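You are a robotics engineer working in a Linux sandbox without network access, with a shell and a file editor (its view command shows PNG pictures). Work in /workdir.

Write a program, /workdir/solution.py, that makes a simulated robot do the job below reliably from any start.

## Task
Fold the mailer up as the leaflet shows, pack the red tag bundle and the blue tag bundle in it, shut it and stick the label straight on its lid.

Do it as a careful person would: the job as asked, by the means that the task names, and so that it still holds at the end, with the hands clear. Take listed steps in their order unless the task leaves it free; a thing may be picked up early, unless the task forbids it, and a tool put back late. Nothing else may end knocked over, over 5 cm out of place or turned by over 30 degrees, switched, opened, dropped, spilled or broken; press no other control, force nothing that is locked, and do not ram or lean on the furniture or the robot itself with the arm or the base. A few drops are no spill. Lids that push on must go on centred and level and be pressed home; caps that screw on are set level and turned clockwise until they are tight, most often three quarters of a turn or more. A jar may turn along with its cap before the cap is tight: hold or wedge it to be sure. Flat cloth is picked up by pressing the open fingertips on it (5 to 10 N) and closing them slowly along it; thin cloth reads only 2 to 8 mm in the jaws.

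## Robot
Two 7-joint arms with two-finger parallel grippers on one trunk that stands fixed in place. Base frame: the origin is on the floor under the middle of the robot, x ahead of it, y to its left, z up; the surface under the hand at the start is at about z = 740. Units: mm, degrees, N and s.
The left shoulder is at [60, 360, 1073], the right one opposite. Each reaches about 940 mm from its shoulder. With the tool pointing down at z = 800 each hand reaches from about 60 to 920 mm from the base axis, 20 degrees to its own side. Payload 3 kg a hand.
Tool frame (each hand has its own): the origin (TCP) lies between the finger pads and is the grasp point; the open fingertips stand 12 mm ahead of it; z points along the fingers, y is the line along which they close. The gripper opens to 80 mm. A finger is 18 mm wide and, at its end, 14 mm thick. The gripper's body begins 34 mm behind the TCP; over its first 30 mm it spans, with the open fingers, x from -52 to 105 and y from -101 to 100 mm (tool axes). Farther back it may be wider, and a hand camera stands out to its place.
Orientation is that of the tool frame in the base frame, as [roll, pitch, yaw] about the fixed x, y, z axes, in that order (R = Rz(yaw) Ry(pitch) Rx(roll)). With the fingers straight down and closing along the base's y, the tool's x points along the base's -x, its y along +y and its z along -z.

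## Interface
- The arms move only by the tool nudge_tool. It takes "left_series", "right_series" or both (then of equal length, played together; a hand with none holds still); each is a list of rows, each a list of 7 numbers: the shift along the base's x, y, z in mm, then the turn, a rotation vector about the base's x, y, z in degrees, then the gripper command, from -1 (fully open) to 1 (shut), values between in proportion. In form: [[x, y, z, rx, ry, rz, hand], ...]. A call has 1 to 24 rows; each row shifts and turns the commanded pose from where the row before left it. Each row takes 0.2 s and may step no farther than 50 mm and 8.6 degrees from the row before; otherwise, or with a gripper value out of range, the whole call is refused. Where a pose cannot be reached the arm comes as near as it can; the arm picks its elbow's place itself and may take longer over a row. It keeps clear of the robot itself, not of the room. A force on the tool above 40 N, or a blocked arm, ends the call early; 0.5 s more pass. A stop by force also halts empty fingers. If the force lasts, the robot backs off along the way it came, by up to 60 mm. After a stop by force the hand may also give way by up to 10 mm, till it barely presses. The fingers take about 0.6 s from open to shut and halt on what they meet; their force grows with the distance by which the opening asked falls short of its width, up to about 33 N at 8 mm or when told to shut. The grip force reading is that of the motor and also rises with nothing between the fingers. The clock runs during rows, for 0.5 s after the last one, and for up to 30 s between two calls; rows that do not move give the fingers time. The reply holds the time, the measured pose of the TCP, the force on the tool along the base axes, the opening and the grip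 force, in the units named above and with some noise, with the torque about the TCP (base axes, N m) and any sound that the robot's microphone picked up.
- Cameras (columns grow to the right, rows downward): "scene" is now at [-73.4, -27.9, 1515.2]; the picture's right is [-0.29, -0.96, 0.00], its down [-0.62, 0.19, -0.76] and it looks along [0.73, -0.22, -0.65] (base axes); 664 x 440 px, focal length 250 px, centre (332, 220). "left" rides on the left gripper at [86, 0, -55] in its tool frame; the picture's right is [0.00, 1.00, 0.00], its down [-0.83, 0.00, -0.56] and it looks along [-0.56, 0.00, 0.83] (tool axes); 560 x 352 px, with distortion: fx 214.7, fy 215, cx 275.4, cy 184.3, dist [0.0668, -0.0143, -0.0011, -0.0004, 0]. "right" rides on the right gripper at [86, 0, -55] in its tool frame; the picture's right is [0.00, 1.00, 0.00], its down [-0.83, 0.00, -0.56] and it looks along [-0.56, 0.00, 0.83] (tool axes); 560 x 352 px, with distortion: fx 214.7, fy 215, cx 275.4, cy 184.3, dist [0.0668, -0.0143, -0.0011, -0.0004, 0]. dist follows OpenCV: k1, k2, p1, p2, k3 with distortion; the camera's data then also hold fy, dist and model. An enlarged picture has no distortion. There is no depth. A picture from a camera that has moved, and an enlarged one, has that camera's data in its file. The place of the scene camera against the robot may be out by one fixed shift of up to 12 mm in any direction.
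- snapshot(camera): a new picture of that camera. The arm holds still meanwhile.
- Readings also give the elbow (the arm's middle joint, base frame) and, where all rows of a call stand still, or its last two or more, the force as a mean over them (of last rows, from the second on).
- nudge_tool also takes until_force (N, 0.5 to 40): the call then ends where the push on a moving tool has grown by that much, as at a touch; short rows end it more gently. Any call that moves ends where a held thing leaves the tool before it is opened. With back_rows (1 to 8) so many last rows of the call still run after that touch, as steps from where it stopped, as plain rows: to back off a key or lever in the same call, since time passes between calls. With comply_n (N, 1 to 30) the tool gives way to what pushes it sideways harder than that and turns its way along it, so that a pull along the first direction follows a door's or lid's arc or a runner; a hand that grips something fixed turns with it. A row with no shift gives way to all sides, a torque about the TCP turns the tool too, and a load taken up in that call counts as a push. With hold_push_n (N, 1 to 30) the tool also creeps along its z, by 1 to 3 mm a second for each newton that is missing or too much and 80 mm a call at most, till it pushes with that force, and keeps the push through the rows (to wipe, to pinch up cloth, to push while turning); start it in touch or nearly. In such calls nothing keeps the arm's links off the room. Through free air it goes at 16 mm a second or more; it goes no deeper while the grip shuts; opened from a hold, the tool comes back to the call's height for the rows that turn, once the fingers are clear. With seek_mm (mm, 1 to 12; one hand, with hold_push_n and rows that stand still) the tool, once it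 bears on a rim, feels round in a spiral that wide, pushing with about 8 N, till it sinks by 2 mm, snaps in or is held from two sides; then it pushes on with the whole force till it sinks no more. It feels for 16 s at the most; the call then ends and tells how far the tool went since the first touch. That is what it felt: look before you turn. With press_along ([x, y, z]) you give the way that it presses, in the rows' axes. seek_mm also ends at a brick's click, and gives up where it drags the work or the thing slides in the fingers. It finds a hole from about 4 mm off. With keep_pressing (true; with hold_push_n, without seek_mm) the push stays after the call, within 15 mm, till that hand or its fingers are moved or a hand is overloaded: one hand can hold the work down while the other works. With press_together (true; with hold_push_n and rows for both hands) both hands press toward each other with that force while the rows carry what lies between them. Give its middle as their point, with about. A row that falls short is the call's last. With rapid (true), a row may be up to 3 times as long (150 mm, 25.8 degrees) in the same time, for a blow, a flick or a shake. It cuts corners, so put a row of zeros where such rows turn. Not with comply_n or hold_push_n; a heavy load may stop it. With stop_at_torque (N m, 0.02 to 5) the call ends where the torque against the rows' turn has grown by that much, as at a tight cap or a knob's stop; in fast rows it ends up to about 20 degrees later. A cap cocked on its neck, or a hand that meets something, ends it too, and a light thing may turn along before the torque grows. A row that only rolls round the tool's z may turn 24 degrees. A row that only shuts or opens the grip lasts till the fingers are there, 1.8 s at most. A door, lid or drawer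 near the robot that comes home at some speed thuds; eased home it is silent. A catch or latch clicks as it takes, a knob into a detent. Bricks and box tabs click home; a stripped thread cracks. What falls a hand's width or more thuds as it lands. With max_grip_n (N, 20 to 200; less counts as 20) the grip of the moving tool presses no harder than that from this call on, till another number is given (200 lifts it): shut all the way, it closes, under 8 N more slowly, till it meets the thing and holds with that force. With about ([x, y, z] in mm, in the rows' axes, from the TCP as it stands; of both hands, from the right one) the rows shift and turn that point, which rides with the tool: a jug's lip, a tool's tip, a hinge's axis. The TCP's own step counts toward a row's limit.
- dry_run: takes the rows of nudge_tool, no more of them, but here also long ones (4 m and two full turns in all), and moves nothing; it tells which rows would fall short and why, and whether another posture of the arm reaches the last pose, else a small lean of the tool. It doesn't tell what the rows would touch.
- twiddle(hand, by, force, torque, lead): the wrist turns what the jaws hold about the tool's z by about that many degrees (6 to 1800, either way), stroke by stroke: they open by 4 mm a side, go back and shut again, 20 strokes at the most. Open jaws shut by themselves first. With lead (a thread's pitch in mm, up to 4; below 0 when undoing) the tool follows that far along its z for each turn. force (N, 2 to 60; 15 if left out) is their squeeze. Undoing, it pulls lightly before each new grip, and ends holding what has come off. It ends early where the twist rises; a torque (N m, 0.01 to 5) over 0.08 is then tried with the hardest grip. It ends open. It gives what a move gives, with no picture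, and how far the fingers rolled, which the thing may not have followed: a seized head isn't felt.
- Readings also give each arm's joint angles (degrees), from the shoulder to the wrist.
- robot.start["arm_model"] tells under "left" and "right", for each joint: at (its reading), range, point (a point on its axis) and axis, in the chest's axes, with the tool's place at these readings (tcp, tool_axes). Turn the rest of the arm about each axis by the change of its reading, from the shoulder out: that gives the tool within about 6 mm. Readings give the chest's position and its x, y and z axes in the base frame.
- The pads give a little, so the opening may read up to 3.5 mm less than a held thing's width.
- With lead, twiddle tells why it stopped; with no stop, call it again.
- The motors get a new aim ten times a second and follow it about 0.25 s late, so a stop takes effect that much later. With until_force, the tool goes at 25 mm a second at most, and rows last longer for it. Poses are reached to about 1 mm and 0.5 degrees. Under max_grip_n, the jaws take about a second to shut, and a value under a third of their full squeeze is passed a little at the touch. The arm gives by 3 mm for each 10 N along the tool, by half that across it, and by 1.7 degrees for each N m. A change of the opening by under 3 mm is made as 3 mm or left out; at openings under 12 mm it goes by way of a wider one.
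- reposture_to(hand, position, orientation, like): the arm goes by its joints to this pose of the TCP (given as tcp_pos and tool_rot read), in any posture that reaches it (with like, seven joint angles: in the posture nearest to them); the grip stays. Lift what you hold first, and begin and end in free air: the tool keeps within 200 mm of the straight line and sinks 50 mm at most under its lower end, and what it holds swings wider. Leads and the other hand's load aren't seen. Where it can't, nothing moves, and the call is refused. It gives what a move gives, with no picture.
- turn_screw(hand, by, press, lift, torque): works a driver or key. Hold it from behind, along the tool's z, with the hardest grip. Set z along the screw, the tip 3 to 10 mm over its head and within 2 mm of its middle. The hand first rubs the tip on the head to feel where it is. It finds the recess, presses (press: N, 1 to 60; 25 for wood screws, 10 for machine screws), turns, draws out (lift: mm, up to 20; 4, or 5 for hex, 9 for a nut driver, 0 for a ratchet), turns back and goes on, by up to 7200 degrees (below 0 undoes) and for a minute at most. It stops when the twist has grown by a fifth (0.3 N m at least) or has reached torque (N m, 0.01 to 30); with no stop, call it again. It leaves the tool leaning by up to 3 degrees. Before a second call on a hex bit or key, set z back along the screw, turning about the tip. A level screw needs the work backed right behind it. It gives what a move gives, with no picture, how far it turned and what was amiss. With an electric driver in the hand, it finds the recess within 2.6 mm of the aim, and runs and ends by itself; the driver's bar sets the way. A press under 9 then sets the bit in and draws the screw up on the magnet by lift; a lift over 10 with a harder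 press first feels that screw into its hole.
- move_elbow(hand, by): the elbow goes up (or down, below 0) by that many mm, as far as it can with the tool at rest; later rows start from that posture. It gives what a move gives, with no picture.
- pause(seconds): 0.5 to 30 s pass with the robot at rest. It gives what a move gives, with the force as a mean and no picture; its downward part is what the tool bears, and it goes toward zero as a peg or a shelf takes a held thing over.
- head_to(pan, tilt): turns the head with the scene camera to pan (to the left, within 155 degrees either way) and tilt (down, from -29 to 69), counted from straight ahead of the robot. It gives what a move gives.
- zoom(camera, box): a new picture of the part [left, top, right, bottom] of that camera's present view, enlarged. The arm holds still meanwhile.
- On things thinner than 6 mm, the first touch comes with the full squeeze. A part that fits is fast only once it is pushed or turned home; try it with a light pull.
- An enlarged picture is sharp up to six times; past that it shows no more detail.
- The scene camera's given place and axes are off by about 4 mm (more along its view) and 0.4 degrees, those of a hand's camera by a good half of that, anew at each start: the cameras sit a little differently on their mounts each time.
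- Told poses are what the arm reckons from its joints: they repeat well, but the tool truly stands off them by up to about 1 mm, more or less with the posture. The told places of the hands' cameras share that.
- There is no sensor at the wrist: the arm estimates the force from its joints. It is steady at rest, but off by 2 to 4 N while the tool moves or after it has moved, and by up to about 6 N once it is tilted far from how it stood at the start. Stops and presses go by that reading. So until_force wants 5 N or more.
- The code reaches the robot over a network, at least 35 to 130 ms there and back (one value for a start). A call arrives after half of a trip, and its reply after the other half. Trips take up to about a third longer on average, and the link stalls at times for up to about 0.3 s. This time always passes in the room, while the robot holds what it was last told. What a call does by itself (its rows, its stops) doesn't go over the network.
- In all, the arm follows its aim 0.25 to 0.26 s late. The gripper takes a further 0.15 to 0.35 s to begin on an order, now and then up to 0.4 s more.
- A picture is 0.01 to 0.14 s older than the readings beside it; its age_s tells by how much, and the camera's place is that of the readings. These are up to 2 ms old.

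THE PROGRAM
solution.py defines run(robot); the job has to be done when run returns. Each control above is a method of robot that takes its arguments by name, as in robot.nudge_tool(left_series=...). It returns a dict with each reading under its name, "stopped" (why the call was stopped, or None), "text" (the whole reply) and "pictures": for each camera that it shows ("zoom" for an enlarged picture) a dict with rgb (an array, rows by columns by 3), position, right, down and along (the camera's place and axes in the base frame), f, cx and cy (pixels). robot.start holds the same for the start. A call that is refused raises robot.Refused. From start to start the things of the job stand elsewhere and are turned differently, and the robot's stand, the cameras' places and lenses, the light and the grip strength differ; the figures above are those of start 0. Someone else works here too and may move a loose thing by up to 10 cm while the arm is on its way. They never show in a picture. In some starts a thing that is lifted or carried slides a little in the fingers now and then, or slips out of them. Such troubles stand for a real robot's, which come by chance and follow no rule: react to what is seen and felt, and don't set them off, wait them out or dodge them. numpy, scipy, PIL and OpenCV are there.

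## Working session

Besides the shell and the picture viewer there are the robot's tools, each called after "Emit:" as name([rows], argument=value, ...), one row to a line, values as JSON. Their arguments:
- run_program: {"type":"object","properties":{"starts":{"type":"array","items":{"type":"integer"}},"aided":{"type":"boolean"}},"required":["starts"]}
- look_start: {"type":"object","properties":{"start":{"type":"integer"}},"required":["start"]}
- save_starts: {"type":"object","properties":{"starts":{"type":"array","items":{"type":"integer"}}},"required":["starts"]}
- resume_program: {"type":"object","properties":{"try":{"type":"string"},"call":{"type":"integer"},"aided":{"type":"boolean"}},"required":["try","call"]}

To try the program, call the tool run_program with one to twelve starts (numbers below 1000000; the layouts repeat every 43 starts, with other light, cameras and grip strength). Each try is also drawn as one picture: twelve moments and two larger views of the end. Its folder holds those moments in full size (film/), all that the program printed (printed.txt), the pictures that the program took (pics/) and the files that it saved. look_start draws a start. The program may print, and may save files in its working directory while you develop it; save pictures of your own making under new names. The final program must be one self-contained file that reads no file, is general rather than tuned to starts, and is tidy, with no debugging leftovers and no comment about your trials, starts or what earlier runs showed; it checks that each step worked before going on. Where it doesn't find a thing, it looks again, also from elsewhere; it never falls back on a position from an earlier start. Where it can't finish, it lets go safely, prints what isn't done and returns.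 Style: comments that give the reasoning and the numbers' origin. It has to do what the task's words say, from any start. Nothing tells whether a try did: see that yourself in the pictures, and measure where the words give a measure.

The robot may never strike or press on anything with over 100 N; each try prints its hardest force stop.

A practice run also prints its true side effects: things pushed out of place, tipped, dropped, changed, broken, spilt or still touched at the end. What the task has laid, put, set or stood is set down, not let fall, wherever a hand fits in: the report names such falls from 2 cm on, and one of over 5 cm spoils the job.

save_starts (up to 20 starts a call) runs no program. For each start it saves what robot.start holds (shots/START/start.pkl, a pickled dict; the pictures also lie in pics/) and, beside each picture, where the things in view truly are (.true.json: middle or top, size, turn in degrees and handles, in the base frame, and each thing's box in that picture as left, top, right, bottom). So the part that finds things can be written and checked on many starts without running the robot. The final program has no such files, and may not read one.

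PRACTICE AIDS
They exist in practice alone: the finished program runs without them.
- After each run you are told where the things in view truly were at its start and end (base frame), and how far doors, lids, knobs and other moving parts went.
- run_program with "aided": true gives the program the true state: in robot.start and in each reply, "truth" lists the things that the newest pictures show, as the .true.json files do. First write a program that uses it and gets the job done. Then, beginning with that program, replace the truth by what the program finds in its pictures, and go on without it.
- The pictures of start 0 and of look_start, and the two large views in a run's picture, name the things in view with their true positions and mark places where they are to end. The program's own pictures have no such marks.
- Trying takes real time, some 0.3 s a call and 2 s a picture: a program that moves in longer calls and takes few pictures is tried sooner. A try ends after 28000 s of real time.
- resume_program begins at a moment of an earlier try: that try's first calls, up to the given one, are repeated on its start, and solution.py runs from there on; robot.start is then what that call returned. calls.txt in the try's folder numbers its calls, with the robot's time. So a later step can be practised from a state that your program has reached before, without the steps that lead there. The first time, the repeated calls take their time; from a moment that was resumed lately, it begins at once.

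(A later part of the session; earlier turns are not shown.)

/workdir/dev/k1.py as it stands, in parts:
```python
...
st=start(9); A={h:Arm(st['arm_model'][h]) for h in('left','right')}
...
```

```bash
cd /workdir; ls; ls dev; cat dev/lib.py
```

```text
__pycache__
dev
pics
runs
shots
solution.py
start0
t.png
t0.png
t1.png
t2.png
tab.py
a1.py
a2.py
chain.py
e1.py
e2.py
e3.py
e4.py
e5.py
e6.py
e7.py
e8.py
e9.py
geo.py
k1.py
kin.py
lay.py
lib.py
mk.sh
mont.py
s1.py
s2.py
util.py
import numpy as np, cv2, pickle, math
from PIL import Image
from scipy.spatial.transform import Rotation as Rot
np.set_printoptions(precision=1,suppress=True,linewidth=160)
def rot(axis,deg):
    a=np.asarray(axis,float); return Rot.from_rotvec(a/np.linalg.norm(a)*np.radians(deg)).as_matrix()
X,Y,Z=np.eye(3)
def frame(z,x):
    z=np.asarray(z,float); z=z/np.linalg.norm(z); x=np.asarray(x,float); x=x-z*(x@z); x/=np.linalg.norm(x)
    return np.column_stack([x,np.cross(z,x),z])
DOWN=frame(-Z,-X)
def gcmd(w): return float(np.clip(1-w/40,-1,1))
class Abort(SystemExit): pass
class Bot:
    def __init__(s,robot):
        s.r=robot; s.last=robot.start; s.T={}; s.n=0
        s.cmd={h:s.pose(h) for h in('left','right')}
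        s.w={h:(0 if s.last[h+'_gripper_width']<8 else s.last[h+'_gripper_width']) for h in('left','right')}
        s.note(robot.start)
    def note(s,r):
        if 'left_tcp_pos' in r: s.last=r
        for x in r.get('truth',[]): s.T[x['name']]=x
        return r
    def pose(s,h):
        return np.array(s.last[h+'_tcp_pos'],float),Rot.from_euler('xyz',s.last[h+'_tool_rot'],degrees=True).as_matrix()
    def sync(s,hs=('left','right')):
        for h in hs: s.cmd[h]=s.pose(h)
    def force(s,h): return np.array(s.last[h+'_wrist_force'])
    def rows(s,ways,step=40,turn=8):
        hs=list(ways); cur={h:(*s.cmd[h],s.w[h]) for h in hs}; out={h:[] for h in hs}
        for k in range(max(len(v) for v in ways.values())):
            d={}; n=1
            for h in hs:
                t=ways[h][min(k,len(ways[h])-1)]
                p=cur[h][0] if t[0] is None else np.array(t[0],float); R=cur[h][1] if len(t)<2 or t[1] is None else t[1]; w=cur[h][2] if len(t)<3 or t[2] is None else t[2]
                dp=p-cur[h][0]; dr=np.degrees(Rot.from_matrix(R@cur[h][1].T).as_rotvec())
                n=max(n,math.ceil(np.linalg.norm(dp)/step-1e-6),math.ceil(np.linalg.norm(dr)/turn-1e-6)); d[h]=(dp,dr,w); cur[h]=(p,R,w)
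            for h in hs: out[h]+=[[*map(float,d[h][0]/n),*map(float,d[h][1]/n),gcmd(d[h][2])]]*n
        return out,cur
    def move(s,left=None,right=None,step=40,turn=8,quiet=False,**kw):
        ways={h:(v if isinstance(v,list) else [v]) for h,v in(('left',left),('right',right)) if v is not None}
        out,cur=s.rows(ways,step,turn); n=len(next(iter(out.values())))
        for i in range(0,n,24):
            r=s.note(s.r.nudge_tool(**{h+'_series':v[i:i+24] for h,v in out.items()},**kw))
            odd=[l for l in r['text'].split('\n') if not any(l.startswith(a) for a in('time_s','stops so far','left_','right_','chest','head','left joints','right joints'))]
            if odd and not quiet: print('   !',[o[:110 if 'as was asked' in o else 500] for o in odd])
            bad=r['stopped'] or 'out of reach' in r['text']
            if bad: break
        for h in ways:
            s.w[h]=cur[h][2]; s.cmd[h]=cur[h][:2] if not bad else s.pose(h)
        if r['stopped']: s.cmd={h:s.pose(h) for h in s.cmd}
        if bad and 'until_force' not in kw and 'stop_at_torque' not in kw: s.state('ABORT'); raise Abort
        return r
    def state(s,tag='',hs='lr'):
        o=[]
        for h in('left','right'):
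            p,R=s.pose(h); M=getattr(s,'M',None) or Fr([0,0],0); f=lambda v,n=0:','.join('%.*f'%(n,x) for x in v)
            if h[0] in hs: o.append('%s %s e%s F%s w%.1f g%.0f'%(h[0],f(M.inv(p),1),f(M.R.T@(p-s.cmd[h][0]),1),f(M.R.T@s.force(h),1),s.last[h+'_gripper_width'],s.last[h+'_gripper_force']))
        print(tag,' | '.join(o))
    def joints(s,tag=''):
        print(tag,*['%s q%s el%s'%(h[0],np.round(s.last[h+'_joint angles']).astype(int).tolist(),np.round(s.last[h+'_elbow']).astype(int).tolist()) for h in('left','right')])
    def pic(s,name,cam='scene',box=None):
        r=s.r.zoom(camera=cam,box=[int(v) for v in box]) if box is not None else s.r.snapshot(camera=cam)
        s.note(r); s.fresh=r.get('truth',[]); p=r['pictures']['zoom' if box is not None else cam]
        if name:
            Image.fromarray(p['rgb']).save('p_'+name+'.png'); pickle.dump(p,open('p_'+name+'.pkl','wb'))
        return p
class Fr:
    def __init__(s,c,yaw): s.c=np.array([c[0],c[1],740.]); s.R=rot(Z,yaw); s.yaw=yaw
    def __call__(s,x,y,z): return s.c+s.R@np.array([x,y,z],float)
    def d(s,x,y,z=0): return s.R@np.array([x,y,z],float)
    def inv(s,p): return s.R.T@(np.asarray(p)-s.c)
def short(n): return ''.join(w[0] for w in n.split()[1:]).upper()
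def angles(b,tag='',cam='scene',name=None,box=None):
    b.pic(name,cam,box)
    m=[x for x in b.fresh if x['name']=='mailer']
    print(tag,' '.join('%s=%.*f'%(short(x['name']),abs(x['now'])<10,x['now']) for x in sorted(b.fresh,key=lambda x:x['name']) if abs(x.get('now',0))>.6),m and '@%.0f,%.0f,%.0f y%.0f t%.0f'%(*m[0]['centre'],m[0]['yaw'],m[0]['tilt']))
def proj(p,Xw):
    d=np.asarray(Xw,float)-p['position']; z=d@p['along']
    return np.stack([p['cx']+p['f']*(d@p['right'])/z,p['cy']+p['f']*(d@p['down'])/z],-1)
def view(b,name,c,r=220):
    p=b.r.start['pictures']['scene'] if 'scene' in b.r.start.get('pictures',{}) else None
    if p is None:
        if not hasattr(b,'sc'): b.sc=b.pic(None)
        p=b.sc
    u=proj(p,c); k=r*p['f']/np.linalg.norm(c-p['position'])
    angles(b,name,'scene',name,[u[0]-k,u[1]-k*.66,u[0]+k,u[1]+k*.66])
def tool(M,cam,lean=(1,0),deg=0):
    "tool down, camera toward cam (mailer axes), wrist leaning toward lean by deg"
    R=frame(-Z,M.d(*cam))
    return rot(np.cross(Z,M.d(*lean)),deg)@R
TIP=12.4
def cs(a): return np.array([np.cos(np.radians(a)),np.sin(np.radians(a))])
def lin(a,b,step): return np.linspace(a,b,max(1,math.ceil(abs(b-a)/step-1e-6))+1)[1:]
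class Flap:
    "crease point c on the table, inward direction u, camera along cam; roll rho>0 leans the wrist inward"
    def __init__(s,c,u,cam): s.c=np.array(c,float); s.u=u; s.cam=cam; s.ax=np.cross(Z,u)
    def R(s,rho,pitch=0): return rot(s.ax,rho)@rot(np.cross(Z,s.cam),pitch)@frame(-Z,s.cam)
    def pose(s,u,h,rho,w,e=0,t=0,pitch=0):
        "the tool point (e along the closing line inward, t toward the tip) lies at (u,h)"
        Q=rot(s.ax,rho)
        return (s.c+s.u*u+Z*h-Q@(s.u*e-Z*t),s.R(rho,pitch),w)
    def arc(s,r,th,rho,w,e=0,t=0,pitch=0):
        return s.pose(-r*cs(th)[0],1.25+r*cs(th)[1],rho,w,e,t,pitch)
def frame_of(b):
    m=b.T['mailer']; b.M=Fr(m['centre'],m['yaw']); return b.M
def up(t,d): return (t[0]+Z*d,)+tuple(t[1:])
def wrap(a): return (a+180)%360-180
def az(a): return np.array([*cs(a),0])
def hand(cam,lean=0,deg=0):
    "tool down, camera toward azimuth cam, wrist leaning by deg toward azimuth lean"
    return rot(np.cross(Z,az(lean)),deg)@frame(-Z,az(cam))
def reach(h,p,R):
    "distance from the shoulder to the wrist (719 at full stretch)"
    d=np.asarray(p)-207*R[:,2]-np.array([60,360 if h=='left' else -360,1073]); a=d@R[:,2]
    return np.hypot(a,np.sqrt(d@d-a*a)-88)
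```

```bash
cd /workdir; cat dev/s1.py dev/s2.py; cat dev/kin.py dev/k1.py; cat dev/mk.sh dev/mont.py dev/util.py
```

```text
def drag(b,goal,depth=2.5):
    RL,RR=hand(90,90,15),hand(270,270,15)
    for k in range(8):
        angles(b,'drag'); M=frame_of(b)
        turn=wrap(goal.yaw-M.yaw); c0=M(0,40,0); d=goal(0,40,0)-c0
        miss=(goal(-24,-111,0)-M(-24,-111,0))[0]
        if abs(turn)<10 and abs(miss)<7 and abs(d[1])<30: break
        da=np.clip(turn*1.25+8*np.sign(turn)*(abs(turn)>4),-70,70); n=np.linalg.norm(d); c1=c0+d*(1.1+4/n); r=105
        def at(s,z):
            c=c0+(c1-c0)*s; d=r*az(90+da*(s-.5))
            return (c+d+Z*z,RL,0),(c-d+Z*z,RR,0)
        def go(l,**kw): b.move(left=[x[0] for x in l],right=[x[1] for x in l],**kw)
        go([at(0,150)]); go([at(0,23)]*2); b.sync(); go([at(0,16.8-depth)]*2,step=3)
        n=max(np.linalg.norm(c1-c0)+abs(np.radians(da))*r,1)/8
        go([at(s,16.8-depth) for s in lin(0,1,1/n)]); b.state('end')
        go([at(1,25)],step=4); go([at(1,120)])
        b.move(left=(b.cmd['left'][0]+[0,120,30],),right=(b.cmd['right'][0]+[0,-120,30],))
def edge_of(b):
    return {561:437,395:285,576:437}[round(b.T['mailer']['centre'][0])]
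def run(robot):
    b=Bot(robot); drag(b,Fr([edge_of(b)+62,-110],-50))
XA=-24; XB=-35
def front_pinch(G,th,w=0,h=0,beta=0):
    return Flap(G(XA,54-108*cs(beta)[0],h+108*cs(beta)[1]),G.d(0,1),G.d(1,0)).arc(46,th,th-90,w)
def front_wall(b):
    M=frame_of(b)
    F=Flap(M(XA,54,0),M.d(0,1),M.d(1,0)); L=165; w=40
    hold=lambda z,y=80:(M(XA,y,z),tool(M,(0,1),(0,1),27),80)
    hook=lambda th,out=0:F.arc(L+out,th,-35,w,-w/2,TIP-16)
    b.move(right=up(hook(-2,out=25),120),left=hold(150))
    b.move(right=[hook(-2,out=25)]*2,left=[hold(24)]*2); b.sync(); b.joints()
    b.move(right=[hook(-3)]*2,left=[hold(12)]*2,step=6)
    b.move(right=[hook(t) for t in lin(-3,55,3)]); b.state('55'); angles(b,'  ','right')
    pin=lambda th,w=0:front_pinch(M,th,w,beta=th)
    b.move(right=[pin(56,20),pin(56),pin(56)]); b.state('pinch')
    b.move(right=[pin(t) for t in lin(56,72,4)]); b.state('72'); angles(b,'  ','right')
    b.r.pause(seconds=3)
    b.move(right=[pin(t) for t in lin(72,45,5)]); 
    b.move(left=[hold(40,90),hold(150,200),(np.array([500,400,1000]),hand(90))])
    b.move(right=[front_pinch(M,45+(45-t)*.6,beta=t) for t in lin(45,0,4)]); b.state('down','r'); angles(b,'  ','right')
    b.move(right=[front_pinch(M,t) for t in lin(72,126,5)]); b.state('126','r'); angles(b,'  ','right')
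    b.r.pause(seconds=4)
    b.move(right=[front_pinch(M,t) for t in lin(126,75,6)]); b.state('75','r'); angles(b,'  ','right'); b.joints()
def tuck_pinch(G,c,th,w=0,back=0,lag=0,x=XB):
    "c: the back crease (y,z)"
    F=Flap(G(x,*c),G.d(0,-1),G.d(np.sign(x),0))
    e=162*np.array([-cs(th)[0],cs(th)[1]])+(39+back)*np.array([-cs(th-lag)[0],cs(th-lag)[1]])
    return F.pose(e[0],e[1]+1.25,th-lag-90,w,pitch=18)
def back_wall(b):
    G=b.M=Fr([520,-80],-15); t0=40
    b.move(right=[front_pinch(G,75,h=3),front_pinch(G,60)],step=15,turn=4)
    b.note(b.r.move_elbow(hand='right',by=300)); b.joints()
    b.move(left=tuck_pinch(G,(54,0),t0,80,70)); b.state('ready'); angles(b,'  ','left',name='c0')
    b.move(left=[tuck_pinch(G,(54,0),t0,80)]); b.move(left=[tuck_pinch(G,(54,0),t0,0)]*4); b.state('pinch')
    b.move(left=[tuck_pinch(G,(54,-1),t) for t in lin(t0,90,4)]); b.state('fold'); angles(b,'  ','left')
    p,R,_=front_pinch(G,65)
    b.move(right=[(p,R,40)]*3+[(p-R[:,2]*50,),(p+G.d(0,-100,120),),(np.array([450,-450,1000]),hand(270))]); b.state('left'); angles(b,'  ')
    G2=b.M=Fr([540,-80],-55)
    b.move(left=[tuck_pinch(G,(54,5),90),tuck_pinch(G2,(54,5),90),tuck_pinch(G2,(54,-2),90)],step=20,turn=6); b.state('G2','l'); angles(b,'  ')
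    over=lambda th:tuck_pinch(G2,(54,-2),th,lag=(th-90)*.2)
    for a,c in((90,120),(120,150)):
        b.move(left=[over(t) for t in lin(a,c,4)]); b.state(c,'l'); angles(b,'  ')
    view(b,'c1',G2(0,0,50)); b.r.pause(seconds=4)
    b.move(left=[over(t) for t in lin(150,90,6)]); b.state('90','l'); view(b,'c2',G2(0,0,50)); b.joints()
def run(robot):
    b=Bot(robot); angles(b); front_wall(b); back_wall(b)
class Arm:
    def __init__(s,m):
        s.at=np.array(m['at']); s.lim=np.array(m['range']); s.pt=np.array(m['point'])+[0,0,1073]; s.ax=np.array(m['axis']); s.ax/=np.linalg.norm(s.ax,axis=1)[:,None]
        s.tcp=np.array(m['tcp'])+[0,0,1073]; s.R0=np.array(m['tool_axes']).T
    def fk(s,q):
        R=np.eye(3); t=np.zeros(3); P=[]; A=[]
        for p,a,d in zip(s.pt,s.ax,np.radians(q-s.at)):
            P.append(R@p+t); A.append(R@a)
            K=np.array([[0,-a[2],a[1]],[a[2],0,-a[0]],[-a[1],a[0],0]]); Q=np.eye(3)+np.sin(d)*K+(1-np.cos(d))*K@K
            t=t+R@(p-Q@p); R=R@Q
        return R@s.tcp+t,R@s.R0,np.array(P),np.array(A)
    def ik(s,q,p,R,pull=None,n=60):
        q=np.array(q,float)
        for _ in range(n):
            p0,R0,P,A=s.fk(q); e=np.r_[(p-p0)/300,Rot.from_matrix(R@R0.T).as_rotvec()]
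            J=np.vstack([np.cross(A,p0-P).T/300,A.T]); Ji=J.T@np.linalg.inv(J@J.T+1e-4*np.eye(6))
            dq=Ji@e
            if pull is not None: dq+=(np.eye(7)-Ji@J)@np.radians(pull-q)*.3
            dq*=min(1,.2/max(abs(dq).max(),1e-9)); q=np.clip(q+np.degrees(dq),*s.lim.T)
            if abs(dq).max()<2e-4: break
        return q,np.linalg.norm(e)*300
    def follow(s,q,poses,step=30,turn=6):
        p0,R0,_,_=s.fk(q); out=[]
        for p,R,*_ in poses:
            v=Rot.from_matrix(R@R0.T).as_rotvec(); n=max(1,math.ceil(np.linalg.norm(p-p0)/step),math.ceil(np.degrees(np.linalg.norm(v))/turn))
            for k in range(1,n+1): q,e=s.ik(q,p0+(p-p0)*k/n,Rot.from_rotvec(v*k/n).as_matrix()@R0)
            p0,R0=p,R; out.append((q,e))
        return out
import sys; sys.path.insert(0,'/workdir/dev')
from util import start
exec(open('/workdir/dev/lib.py').read()); exec(open('/workdir/dev/kin.py').read())
st=start(9); A={h:Arm(st['arm_model'][h]) for h in('left','right')}
def show(h,q,tag=''): print(tag,h[0],q.round().astype(int),'el',A[h].fk(q)[2][3].round().astype(int))
rng=np.random.default_rng(0)
def family(h,p,R,n=14):
    a=A[h]; out=[]
    for k in range(n):
        seed=np.array([rng.uniform(-60,100),rng.uniform(0,70),rng.uniform(-90,90),130,rng.uniform(-60,60),rng.uniform(10,90),rng.uniform(-170,80)])
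        q,e=a.ik(seed,p,R,n=80)
        if e<.5: out.append(q)
    return out
def margin(h,q):
    lim=A[h].lim; return min(np.min(q-lim[:,0]),np.min(lim[:,1]-q),abs(q[5])+5)
#!/bin/bash
cd /workdir; cat "$@" > solution.py; python3 -m py_compile solution.py
import sys,glob,os
from PIL import Image,ImageDraw
# mont.py run cols scale names...
run=sorted(glob.glob(f'/workdir/runs/{sys.argv[1]}*'))[-1]; cols=int(sys.argv[2]); sc=float(sys.argv[3])
names=sys.argv[4:]
fs=[]
for n in names: fs+=sorted(glob.glob(f'{run}/p_{n}.png'))
ims=[Image.open(f) for f in fs]
w=int(max(i.width for i in ims)*sc); h=int(max(i.height for i in ims)*sc)
W=Image.new('RGB',(w*cols,h*((len(ims)+cols-1)//cols)))
for k,(i,f) in enumerate(zip(ims,fs)):
    i=i.resize((int(i.width*sc),int(i.height*sc)),Image.LANCZOS); ImageDraw.Draw(i).text((4,2),os.path.basename(f)[2:-4],fill=(255,255,0)); W.paste(i,(w*(k%cols),h*(k//cols)))
W.save('/workdir/t.png')
import json,pickle,numpy as np,cv2
from PIL import Image
def truth(s):
    T={}
    for c in ['scene','right','left']:
        d=json.load(open(f'/workdir/shots/{s}/pics/000_{c}.true.json'))
        for k,v in d.items():
            if isinstance(v,list):
                for x in v: T[x['name']]=x
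    return T
def start(s): return pickle.load(open(f'/workdir/shots/{s}/start.pkl','rb'))
def loadpic(path):
    d=json.load(open(path.replace('.png','.json')))
    for k in('position','right','down','along','dist'):
        if k in d: d[k]=np.array(d[k],float)
    d['rgb']=np.array(Image.open(path).convert('RGB')); return d
def project(p,X):
    d=np.asarray(X,float)-p['position']
    z=d@p['along']; zz=np.where(z>1,z,np.nan); x=d@p['right']/zz; y=d@p['down']/zz
    if p.get('dist') is not None:
        k1,k2,p1,p2,k3=p['dist']; r2=x*x+y*y; r2=np.where(r2<3.2,r2,np.nan); g=1+k1*r2+k2*r2*r2+k3*r2**3
        x,y=x*g+2*p1*x*y+p2*(r2+2*x*x),y*g+p1*(r2+2*y*y)+2*p2*x*y
    return np.stack([p['cx']+p['f']*x,p['cy']+p.get('fy',p['f'])*y],-1)
def plane(p,o,u,v,w,h):
    J,I=np.meshgrid(np.arange(w),np.arange(h))
    X=np.array(o,float)+J[...,None]*np.array(u,float)+I[...,None]*np.array(v,float)
    uv=np.nan_to_num(project(p,X),nan=-10).astype(np.float32)
    return cv2.remap(p['rgb'],uv[...,0],uv[...,1],cv2.INTER_LINEAR)
```

```bash
cd /workdir; ls runs | tail -20; ls runs/055*; ls pics; ls runs/00[1-4]*/ | head -60
```

```text
036_start9
037_start9
038_start29
039_start29
040_start29
041_start29
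042_start9
043_start9
044_start9
045_start9
046_start9
047_start9
048_start9
049_start22
050_start9
051_start9
052_start9
053_start9
054_start9
055_start9
calls.txt
film
film.png
pics
printed.txt
solution.py
pics
```

View /workdir/start0/pics/000_scene.png

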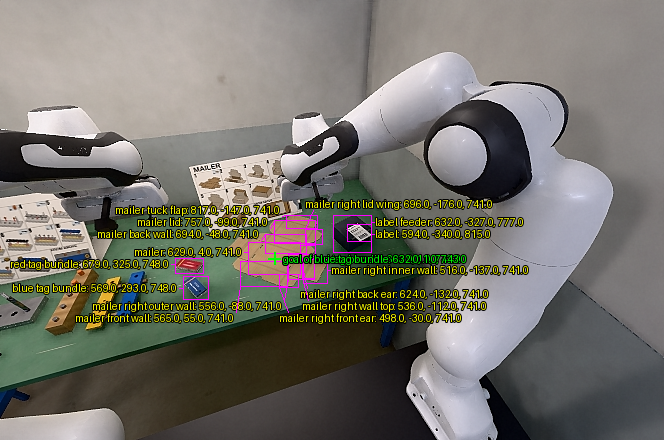

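```bash
cd /workdir; ls runs/005*/ runs/006*/ runs/007*/; cat runs/055*/printed.txt | tail -30; cat dev/geo.py; cat dev/lay.py; python3 dev/lay.py | head -50
```

```text
runs/005_start0/:
film
film.png
pics
printed.txt
solution.py

runs/006_start0/:
a.png
b.png
c.png
calls.txt
d.png
e0.png
e1.png
e2.png
e3.png
e4.png
e5.png
film
film.png
pics
printed.txt
solution.py

runs/007_start9/:
calls.txt
film
film.png
p_front.pkl
p_front.png
p_front1.pkl
p_front1.png
p_front2.pkl
p_front2.png
p_front3.pkl
p_front3.png
p_own.pkl
p_own.png
p_side.pkl
p_side.png
p_side1.pkl
p_side1.png
p_side2.pkl
p_side2.png
p_top.pkl
p_top.png
p_top0.pkl
p_top0.png
p_top1.pkl
p_top1.png
p_top2.pkl
p_top2.png
pics
printed.txt
solution.py
  @496,-113,742 y-54 t0
 l q[1, 56, 38, 97, -9, 47, -109] el[357, 305, 1197] r q[122, 64, -57, 155, 154, 48, -188] el[-40, -65, 1173]
55 l -22.7,80.7,17.5 e1.3,0.7,5.5 F-2.2,-2.1,12.4 w79.8 g0 | r -23.5,-22.3,145.1 e0.5,-0.1,0.2 F1.0,-0.6,-0.6 w40.2 g1
   BW=53 FW=5.1 @515,-100,786 y-54 t54
pinch l -22.7,80.7,17.5 e1.3,0.7,5.5 F-1.4,-1.8,12.2 w79.8 g1 | r -23.0,-32.6,130.3 e1.0,-0.5,1.4 F0.4,-3.7,2.9 w2.8 g40
   ! ['right hand out of reach, approached as far as the arm can: row 2 (row 2: the arm would meet the other arm; short by 7.0 mm and 3.0 degrees)']
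ABORT l -22.6,81.0,17.5 e1.4,1.0,5.5 F-1.7,-1.6,12.4 w79.8 g1 | r -22.9,-20.2,137.8 e0.0,0.0,0.0 F2.4,-4.0,3.3 w2.8 g40
import sys; sys.path.insert(0,'/workdir/dev')
from util import *
from collections import defaultdict
D=defaultdict(list)
for s in range(43):
    T=truth(s); m=T['mailer']; a=np.radians(m['yaw']); R=np.array([[np.cos(a),np.sin(a)],[-np.sin(a),np.cos(a)]])
    for n,x in T.items():
        if n.startswith('mailer') and 'leaflet' not in n:
            for k in('centre','pivot','top'):
                if k in x: D[n,k].append([*(R@(np.array(x[k][:2])-m['centre'][:2])),x[k][2]])
            if 'handles' in x: D[n,'h'].append([*(R@(np.array(x['handles'][0][:2])-m['centre'][:2])),0])
    if 'mailer leaflet' in T: print(s,T['mailer leaflet'])
for k in sorted(D): print(k,len(D[k]),np.mean(D[k],0).round(1),np.std(D[k],0).round(1))
ims=[]
for s in range(43):
    p=start(s)['pictures']['scene']
    im=plane(p,[1200,600,740],[0,-5,0],[-5,0,0],300,200)
    for x in range(200,1201,200): cv2.line(im,(0,(1200-x)//5),(6,(1200-x)//5),(255,255,0))
    cv2.line(im,(120,190),(120,200),(255,255,0))
    cv2.putText(im,str(s),(10,15),0,.5,(255,0,0),2); ims.append(im)
ims+= [ims[0]*0]*5
for k in range(2):
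    Image.fromarray(np.vstack([np.hstack(ims[24*k+6*i:24*k+6*i+6]) for i in range(4)])).save(f'/workdir/t{k}.png')
import sys; sys.path.insert(0,'/workdir/dev')
from util import *
for s in range(43):
    T=truth(s); m=T.get('mailer'); 
    hp=[v for k,v in T.items() if 'head plate' in k]
    f=lambda n:('%d,%d,%d'%(*T[n]['centre'][:2],T[n]['yaw'])) if n in T else '-'
    print(s,'M',f('mailer'),'r',f('red tag bundle'),'b',f('blue tag bundle'),'F',f('label feeder'),'P',hp and '%d,%d'%tuple(hp[0]['centre'][:2]))
0 M 629,4,-129 r 679,325,60 b 569,293,33 F 632,-327,-71 P []
1 M 617,-200,-105 r 562,92,98 b 708,180,-44 F 685,-510,-115 P []
2 M 529,-86,-103 r 472,291,-146 b 621,186,-72 F - P 590,447
3 M 592,-66,5 r 485,238,-124 b 722,290,-43 F 699,-453,-98 P []
4 M 590,-105,-78 r 648,121,127 b 782,101,-89 F - P 690,347
5 M 506,-82,-97 r 572,227,-21 b 689,254,-158 F 651,-307,-110 P []
6 M 514,-87,114 r 412,217,177 b 592,102,129 F 444,-503,-73 P []
7 M 459,-136,-71 r 502,280,-11 b 687,122,-141 F 593,-445,-71 P []
8 M 511,-70,-59 r 380,292,126 b 573,160,-167 F 538,-351,-102 P []
9 M 561,-145,-88 r 630,182,-117 b 755,134,-159 F 764,-458,-119 P []
10 M 591,-193,-83 r 522,95,-54 b 682,113,-79 F - P 640,397
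11 M 531,-202,-71 r 472,177,-171 b 695,124,130 F - P 590,347
12 M 640,-126,-131 r 571,217,125 b 614,116,2 F - P []
13 M 601,-265,-90 r 561,92,62 b 674,244,-38 F - P 690,347
14 M 596,-138,43 r 702,124,107 b 470,174,-55 F 514,-527,-96 P []
15 M 495,-106,-112 r 471,216,-68 b 621,164,-43 F - P 540,447
16 M 454,-128,-113 r 639,157,-139 b 460,121,-161 F 612,-432,-55 P 540,397
17 M 592,-167,-101 r 693,151,84 b 815,-2,145 F - P []
18 M 502,-82,-65 r 694,129,-178 b 525,309,-39 F 578,-413,-73 P []
19 M 513,-108,-99 r 701,250,-53 b 696,105,29 F 716,-420,-94 P []
20 M 573,-86,36 r 493,199,-7 b 580,300,-168 F - P 590,447
21 M 592,-59,-55 r 517,329,54 b 534,224,-152 F 600,-405,-80 P []
22 M 395,-186,-79 r 385,119,-170 b 538,240,-139 F 629,-430,-106 P []
23 M 581,-50,-130 r 550,184,43 b 762,236,78 F 633,-423,-70 P []
24 M 598,-170,21 r 581,275,1 b 615,190,23 F 596,-466,-64 P []
25 M 594,1,-111 r 866,290,-177 b 770,162,-175 F 631,-370,-103 P []
26 M 698,-137,88 r 575,274,-75 b 555,92,-35 F 525,-521,-115 P []
27 M 488,-134,76 r 499,140,61 b 663,161,-44 F 475,-480,-62 P []
28 M 503,-114,-146 r 615,179,125 b 448,304,102 F 545,-475,-108 P []
29 M 576,-16,-60 r 516,302,23 b 661,292,-96 F - P 640,447
30 M 413,-104,-43 r 339,216,-159 b 463,331,-8 F 537,-401,-81 P []
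31 M 608,-138,46 r 538,344,-116 b 716,241,-28 F 648,-422,-101 P []
32 M 653,-91,39 r 558,207,-74 b 763,221,-38 F - P 640,397
33 M 642,30,157 r 541,202,-155 b 670,255,73 F 685,-365,-120 P 590,497
34 M 488,-69,-65 r 451,339,71 b 739,232,16 F 690,-263,-83 P 540,497
35 M 684,-133,6 r 765,275,85 b 541,167,-75 F 654,-457,-61 P []
36 M 616,-176,-109 r 648,236,-16 b 697,64,-164 F 601,-524,-69 P 640,397
37 M 568,-24,-107 r 760,146,-170 b 622,377,-140 F 632,-332,-58 P []
38 M 437,-99,-55 r 378,174,42 b 551,240,172 F 660,-464,-115 P []
39 M 521,-156,-102 r 504,138,-29 b 681,197,-118 F 555,-555,-86 P 540,347
40 M 467,-119,-80 r 501,184,-70 b 618,142,135 F 645,-400,-109 P []
41 M 588,-147,139 r 427,151,-23 b 625,184,-13 F 633,-377,-110 P []
42 M 466,-177,-30 r 552,198,-15 b 406,190,-63 F 459,-410,-106 P []
```

```bash
cd /workdir; python3 -c "
from PIL import Image
import glob
for f in sorted(glob.glob('runs/006_start0/*.png')): print(f, Image.open(f).size)
"; cat runs/006_start0/solution.py | head -60; nproc; free -g; python3 --version; which gcc g++ cc clang tcc; python3 -c "import numba" 
```

```text
runs/006_start0/a.png (664, 440)
runs/006_start0/b.png (664, 440)
runs/006_start0/c.png (664, 440)
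runs/006_start0/d.png (560, 352)
runs/006_start0/e0.png (560, 350)
runs/006_start0/e1.png (560, 350)
runs/006_start0/e2.png (560, 350)
runs/006_start0/e3.png (560, 350)
runs/006_start0/e4.png (560, 350)
runs/006_start0/e5.png (560, 350)
runs/006_start0/film.png (1280, 1000)
import numpy as np, pickle
from PIL import Image
def run(robot):
    def sv(r,n,k='zoom'):
        p=r['pictures'][k]; Image.fromarray(p['rgb']).save(n+'.png'); print(n,p['rgb'].shape,p['f'],p['cx'],p['cy'])
    print(robot.start.keys())
    print([m for m in dir(robot) if not m.startswith('_')])
    r=robot.nudge_tool(left_series=[[0,15,0,0,0,0,-1]]*8,right_series=[[-20,-35,0,0,0,0,-1]]*8)
    print(r['text'], r.keys(), r['pictures'].keys())
    sv(robot.snapshot(camera='scene'),'a','scene')
    sv(robot.zoom(camera='scene',box=[180,140,310,220]),'b')
    sv(robot.zoom(camera='scene',box=[220,200,380,300]),'c')
    r=robot.nudge_tool(right_series=[[20,35,0,0,0,0,-1]]*8+[[30,20,0,0,0,0,-1]]*8)
    print(r['text'])
    sv(robot.snapshot(camera='right'),'d','right')
    for i,b in enumerate([[100,60,280,200],[200,60,380,200],[300,60,480,200],[100,160,280,300],[200,160,380,300],[300,160,480,300]]):
        sv(robot.zoom(camera='right',box=b),'e%d'%i)
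2
               total        used        free      shared  buff/cache   available
Mem:               3           0           3           0           0           3
Swap:              0           0           0
Python 3.13.15which: no gcc in (/usr/local/sbin:/usr/local/bin:/usr/sbin:/usr/bin:/sbin:/bin)
which: no g++ in (/usr/local/sbin:/usr/local/bin:/usr/sbin:/usr/bin:/sbin:/bin)
which: no cc in (/usr/local/sbin:/usr/local/bin:/usr/sbin:/usr/bin:/sbin:/bin)
which: no clang in (/usr/local/sbin:/usr/local/bin:/usr/sbin:/usr/bin:/sbin:/bin)
which: no tcc in (/usr/local/sbin:/usr/local/bin:/usr/sbin:/usr/bin:/sbin:/bin)
Traceback (most recent call last):
  File "<string>", line 1, in <module>
    import numba
ModuleNotFoundError: No module named 'numba'
```

View /workdir/runs/006_start0/a.png

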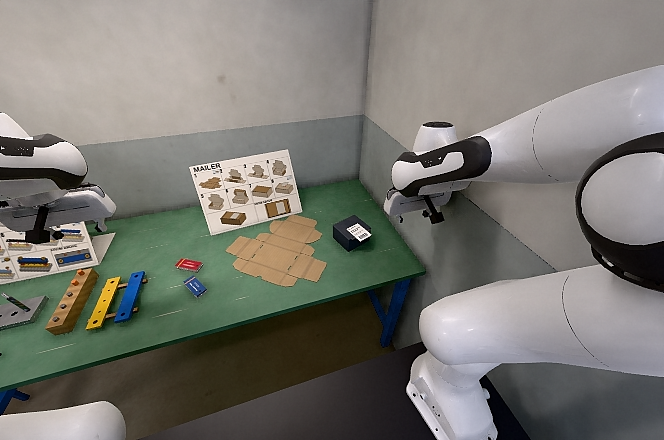

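```bash
cd /workdir; python3 -c "
from PIL import Image
W=Image.new('RGB',(560*3,350*2))
for i in range(6): W.paste(Image.open(f'runs/006_start0/e{i}.png'),(560*(i%3),350*(i//3)))
W.save('t.png')"
```

```text
(no output)
```

View /workdir/t.png

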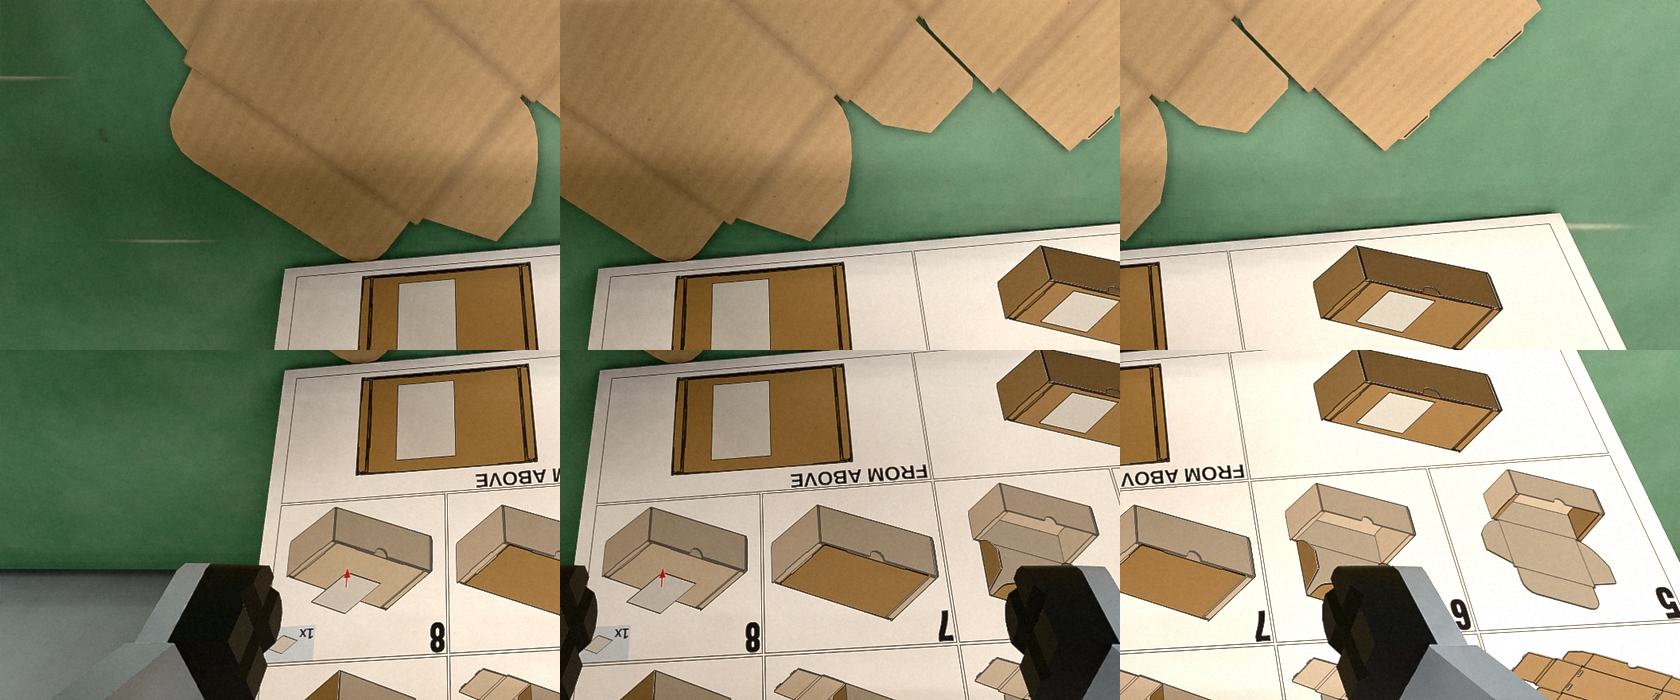

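```bash
cd /workdir; python3 - <<'E'
exec(open('dev/k1.py').read())
np.set_printoptions(precision=2)
for k,v in st['arm_model']['right'].items(): print(k,np.array(v))
print([k for k in st.keys()])
E
cat runs/052*/printed.txt | tail -22; cat runs/055*/calls.txt | cut -c1-150 | tail -12
```

```text
at [  4.96   7.57   0.69 118.9   -0.13  53.47   5.79]
range [[-164.  164.]
 [ -99.   99.]
 [-164.  164.]
 [   6.  174.]
 [-164.  164.]
 [ -33.  179.]
 [-209.  119.]]
point [[  60.  -360.     0. ]
 [  60.  -360.     0. ]
 [ 101.5 -356.4  313.2]
 [ 182.9 -348.3  302.4]
 [ 539.  -312.9  140.5]
 [ 539.  -312.9  140.5]
 [ 626.6 -304.1   33.6]]
axis [[ 0.    0.    1.  ]
 [-0.09  1.    0.  ]
 [ 0.13  0.01  0.99]
 [-0.1   1.    0.  ]
 [ 0.8   0.08 -0.59]
 [-0.1   0.99 -0.  ]
 [ 0.   -0.   -1.  ]]
slides [False False False False False False False]
tcp [ 626.7 -304.1  -66.4]
tool_axes [[-1.  0. -0.]
 [ 0.  1. -0.]
 [ 0. -0. -1.]]
['stopped', 'text', 'time_s', 'left_tcp_pos', 'left_tool_rot', 'left_wrist_force', 'left_torque', 'left_gripper_width', 'left_gripper_force', 'left_joint angles', 'left_elbow', 'right_tcp_pos', 'right_tool_rot', 'right_wrist_force', 'right_torque', 'right_gripper_width', 'right_gripper_force', 'right_joint angles', 'right_elbow', 'chest position', 'chest axes', 'head pan, tilt', 'pictures', 'arm_model']
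  @496,-113,742 y-54 t0
55 l -23.3,8.9,17.4 e0.7,0.9,5.4 F-4.1,1.2,14.0 w79.7 g0 | r -23.5,-70.2,56.5 e0.5,-2.0,0.0 F0.8,-1.7,-3.2 w40.6 g2
pinch l -23.3,9.0,17.4 e0.7,1.0,5.4 F-3.9,1.1,14.1 w79.7 g0 | r -23.7,-80.6,40.1 e0.3,-0.2,1.2 F0.3,2.5,2.7 w2.8 g40
126 r -24.1,-27.1,40.7 e-0.1,-0.1,2.2 F-3.1,-0.6,7.2 w2.8 g40
75 r -23.8,-66.1,48.0 e0.2,-0.2,2.3 F0.4,1.8,8.1 w2.8 g40
   FW=75 @496,-112,742 y-54 t0
air l -35.6,262.1,259.0 e-0.6,0.4,-1.8 F1.3,2.8,-1.5 w79.7 g0 | r -23.6,-89.6,80.5 e0.4,-0.3,-0.3 F3.2,1.3,-0.1 w2.8 g40
   BW=-0.7 FW=37 @520,-79,786 y-15 t3
{'mailer tuck flap': array([137.5, 147.6,   2. ])}
pinch l -36.3,200.0,227.4 e-1.3,0.9,-1.1 F-1.3,1.2,-0.8 w0.0 g31 | r -23.4,-89.7,80.4 e0.6,-0.5,-0.4 F3.0,1.4,0.9 w2.8 g40
fold l -36.4,184.2,153.7 e-1.4,1.0,-1.5 F0.1,1.7,-0.5 w0.0 g31 | r -24.0,-67.0,48.4 e0.0,-1.1,2.7 F0.8,-0.2,9.2 w2.8 g40
   FW=75 @520,-80,742 y-15 t0
   ! ['left hand out of reach, approached as far as the arm can: row 6 (row 6: the arm would meet the other arm; short by 17.0 mm and 5.0 degrees)']
ABORT l -36.4,113.2,191.9 e0.0,0.0,0.0 F0.0,1.9,2.3 w0.0 g30 | r -23.8,-67.0,48.4 e0.0,0.0,0.0 F-1.4,-0.4,10.4 w2.8 g40
14 23.4 s nudge_tool
15 24.6 s nudge_tool
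16 26.0 s nudge_tool
17 27.4 s nudge_tool
18 27.6 s snapshot
19 32.0 s nudge_tool
20 33.7 s nudge_tool
21 35.5 s nudge_tool
22 40.2 s nudge_tool
23 40.4 s snapshot
24 41.8 s nudge_tool
25 42.9 s nudge_tool
```

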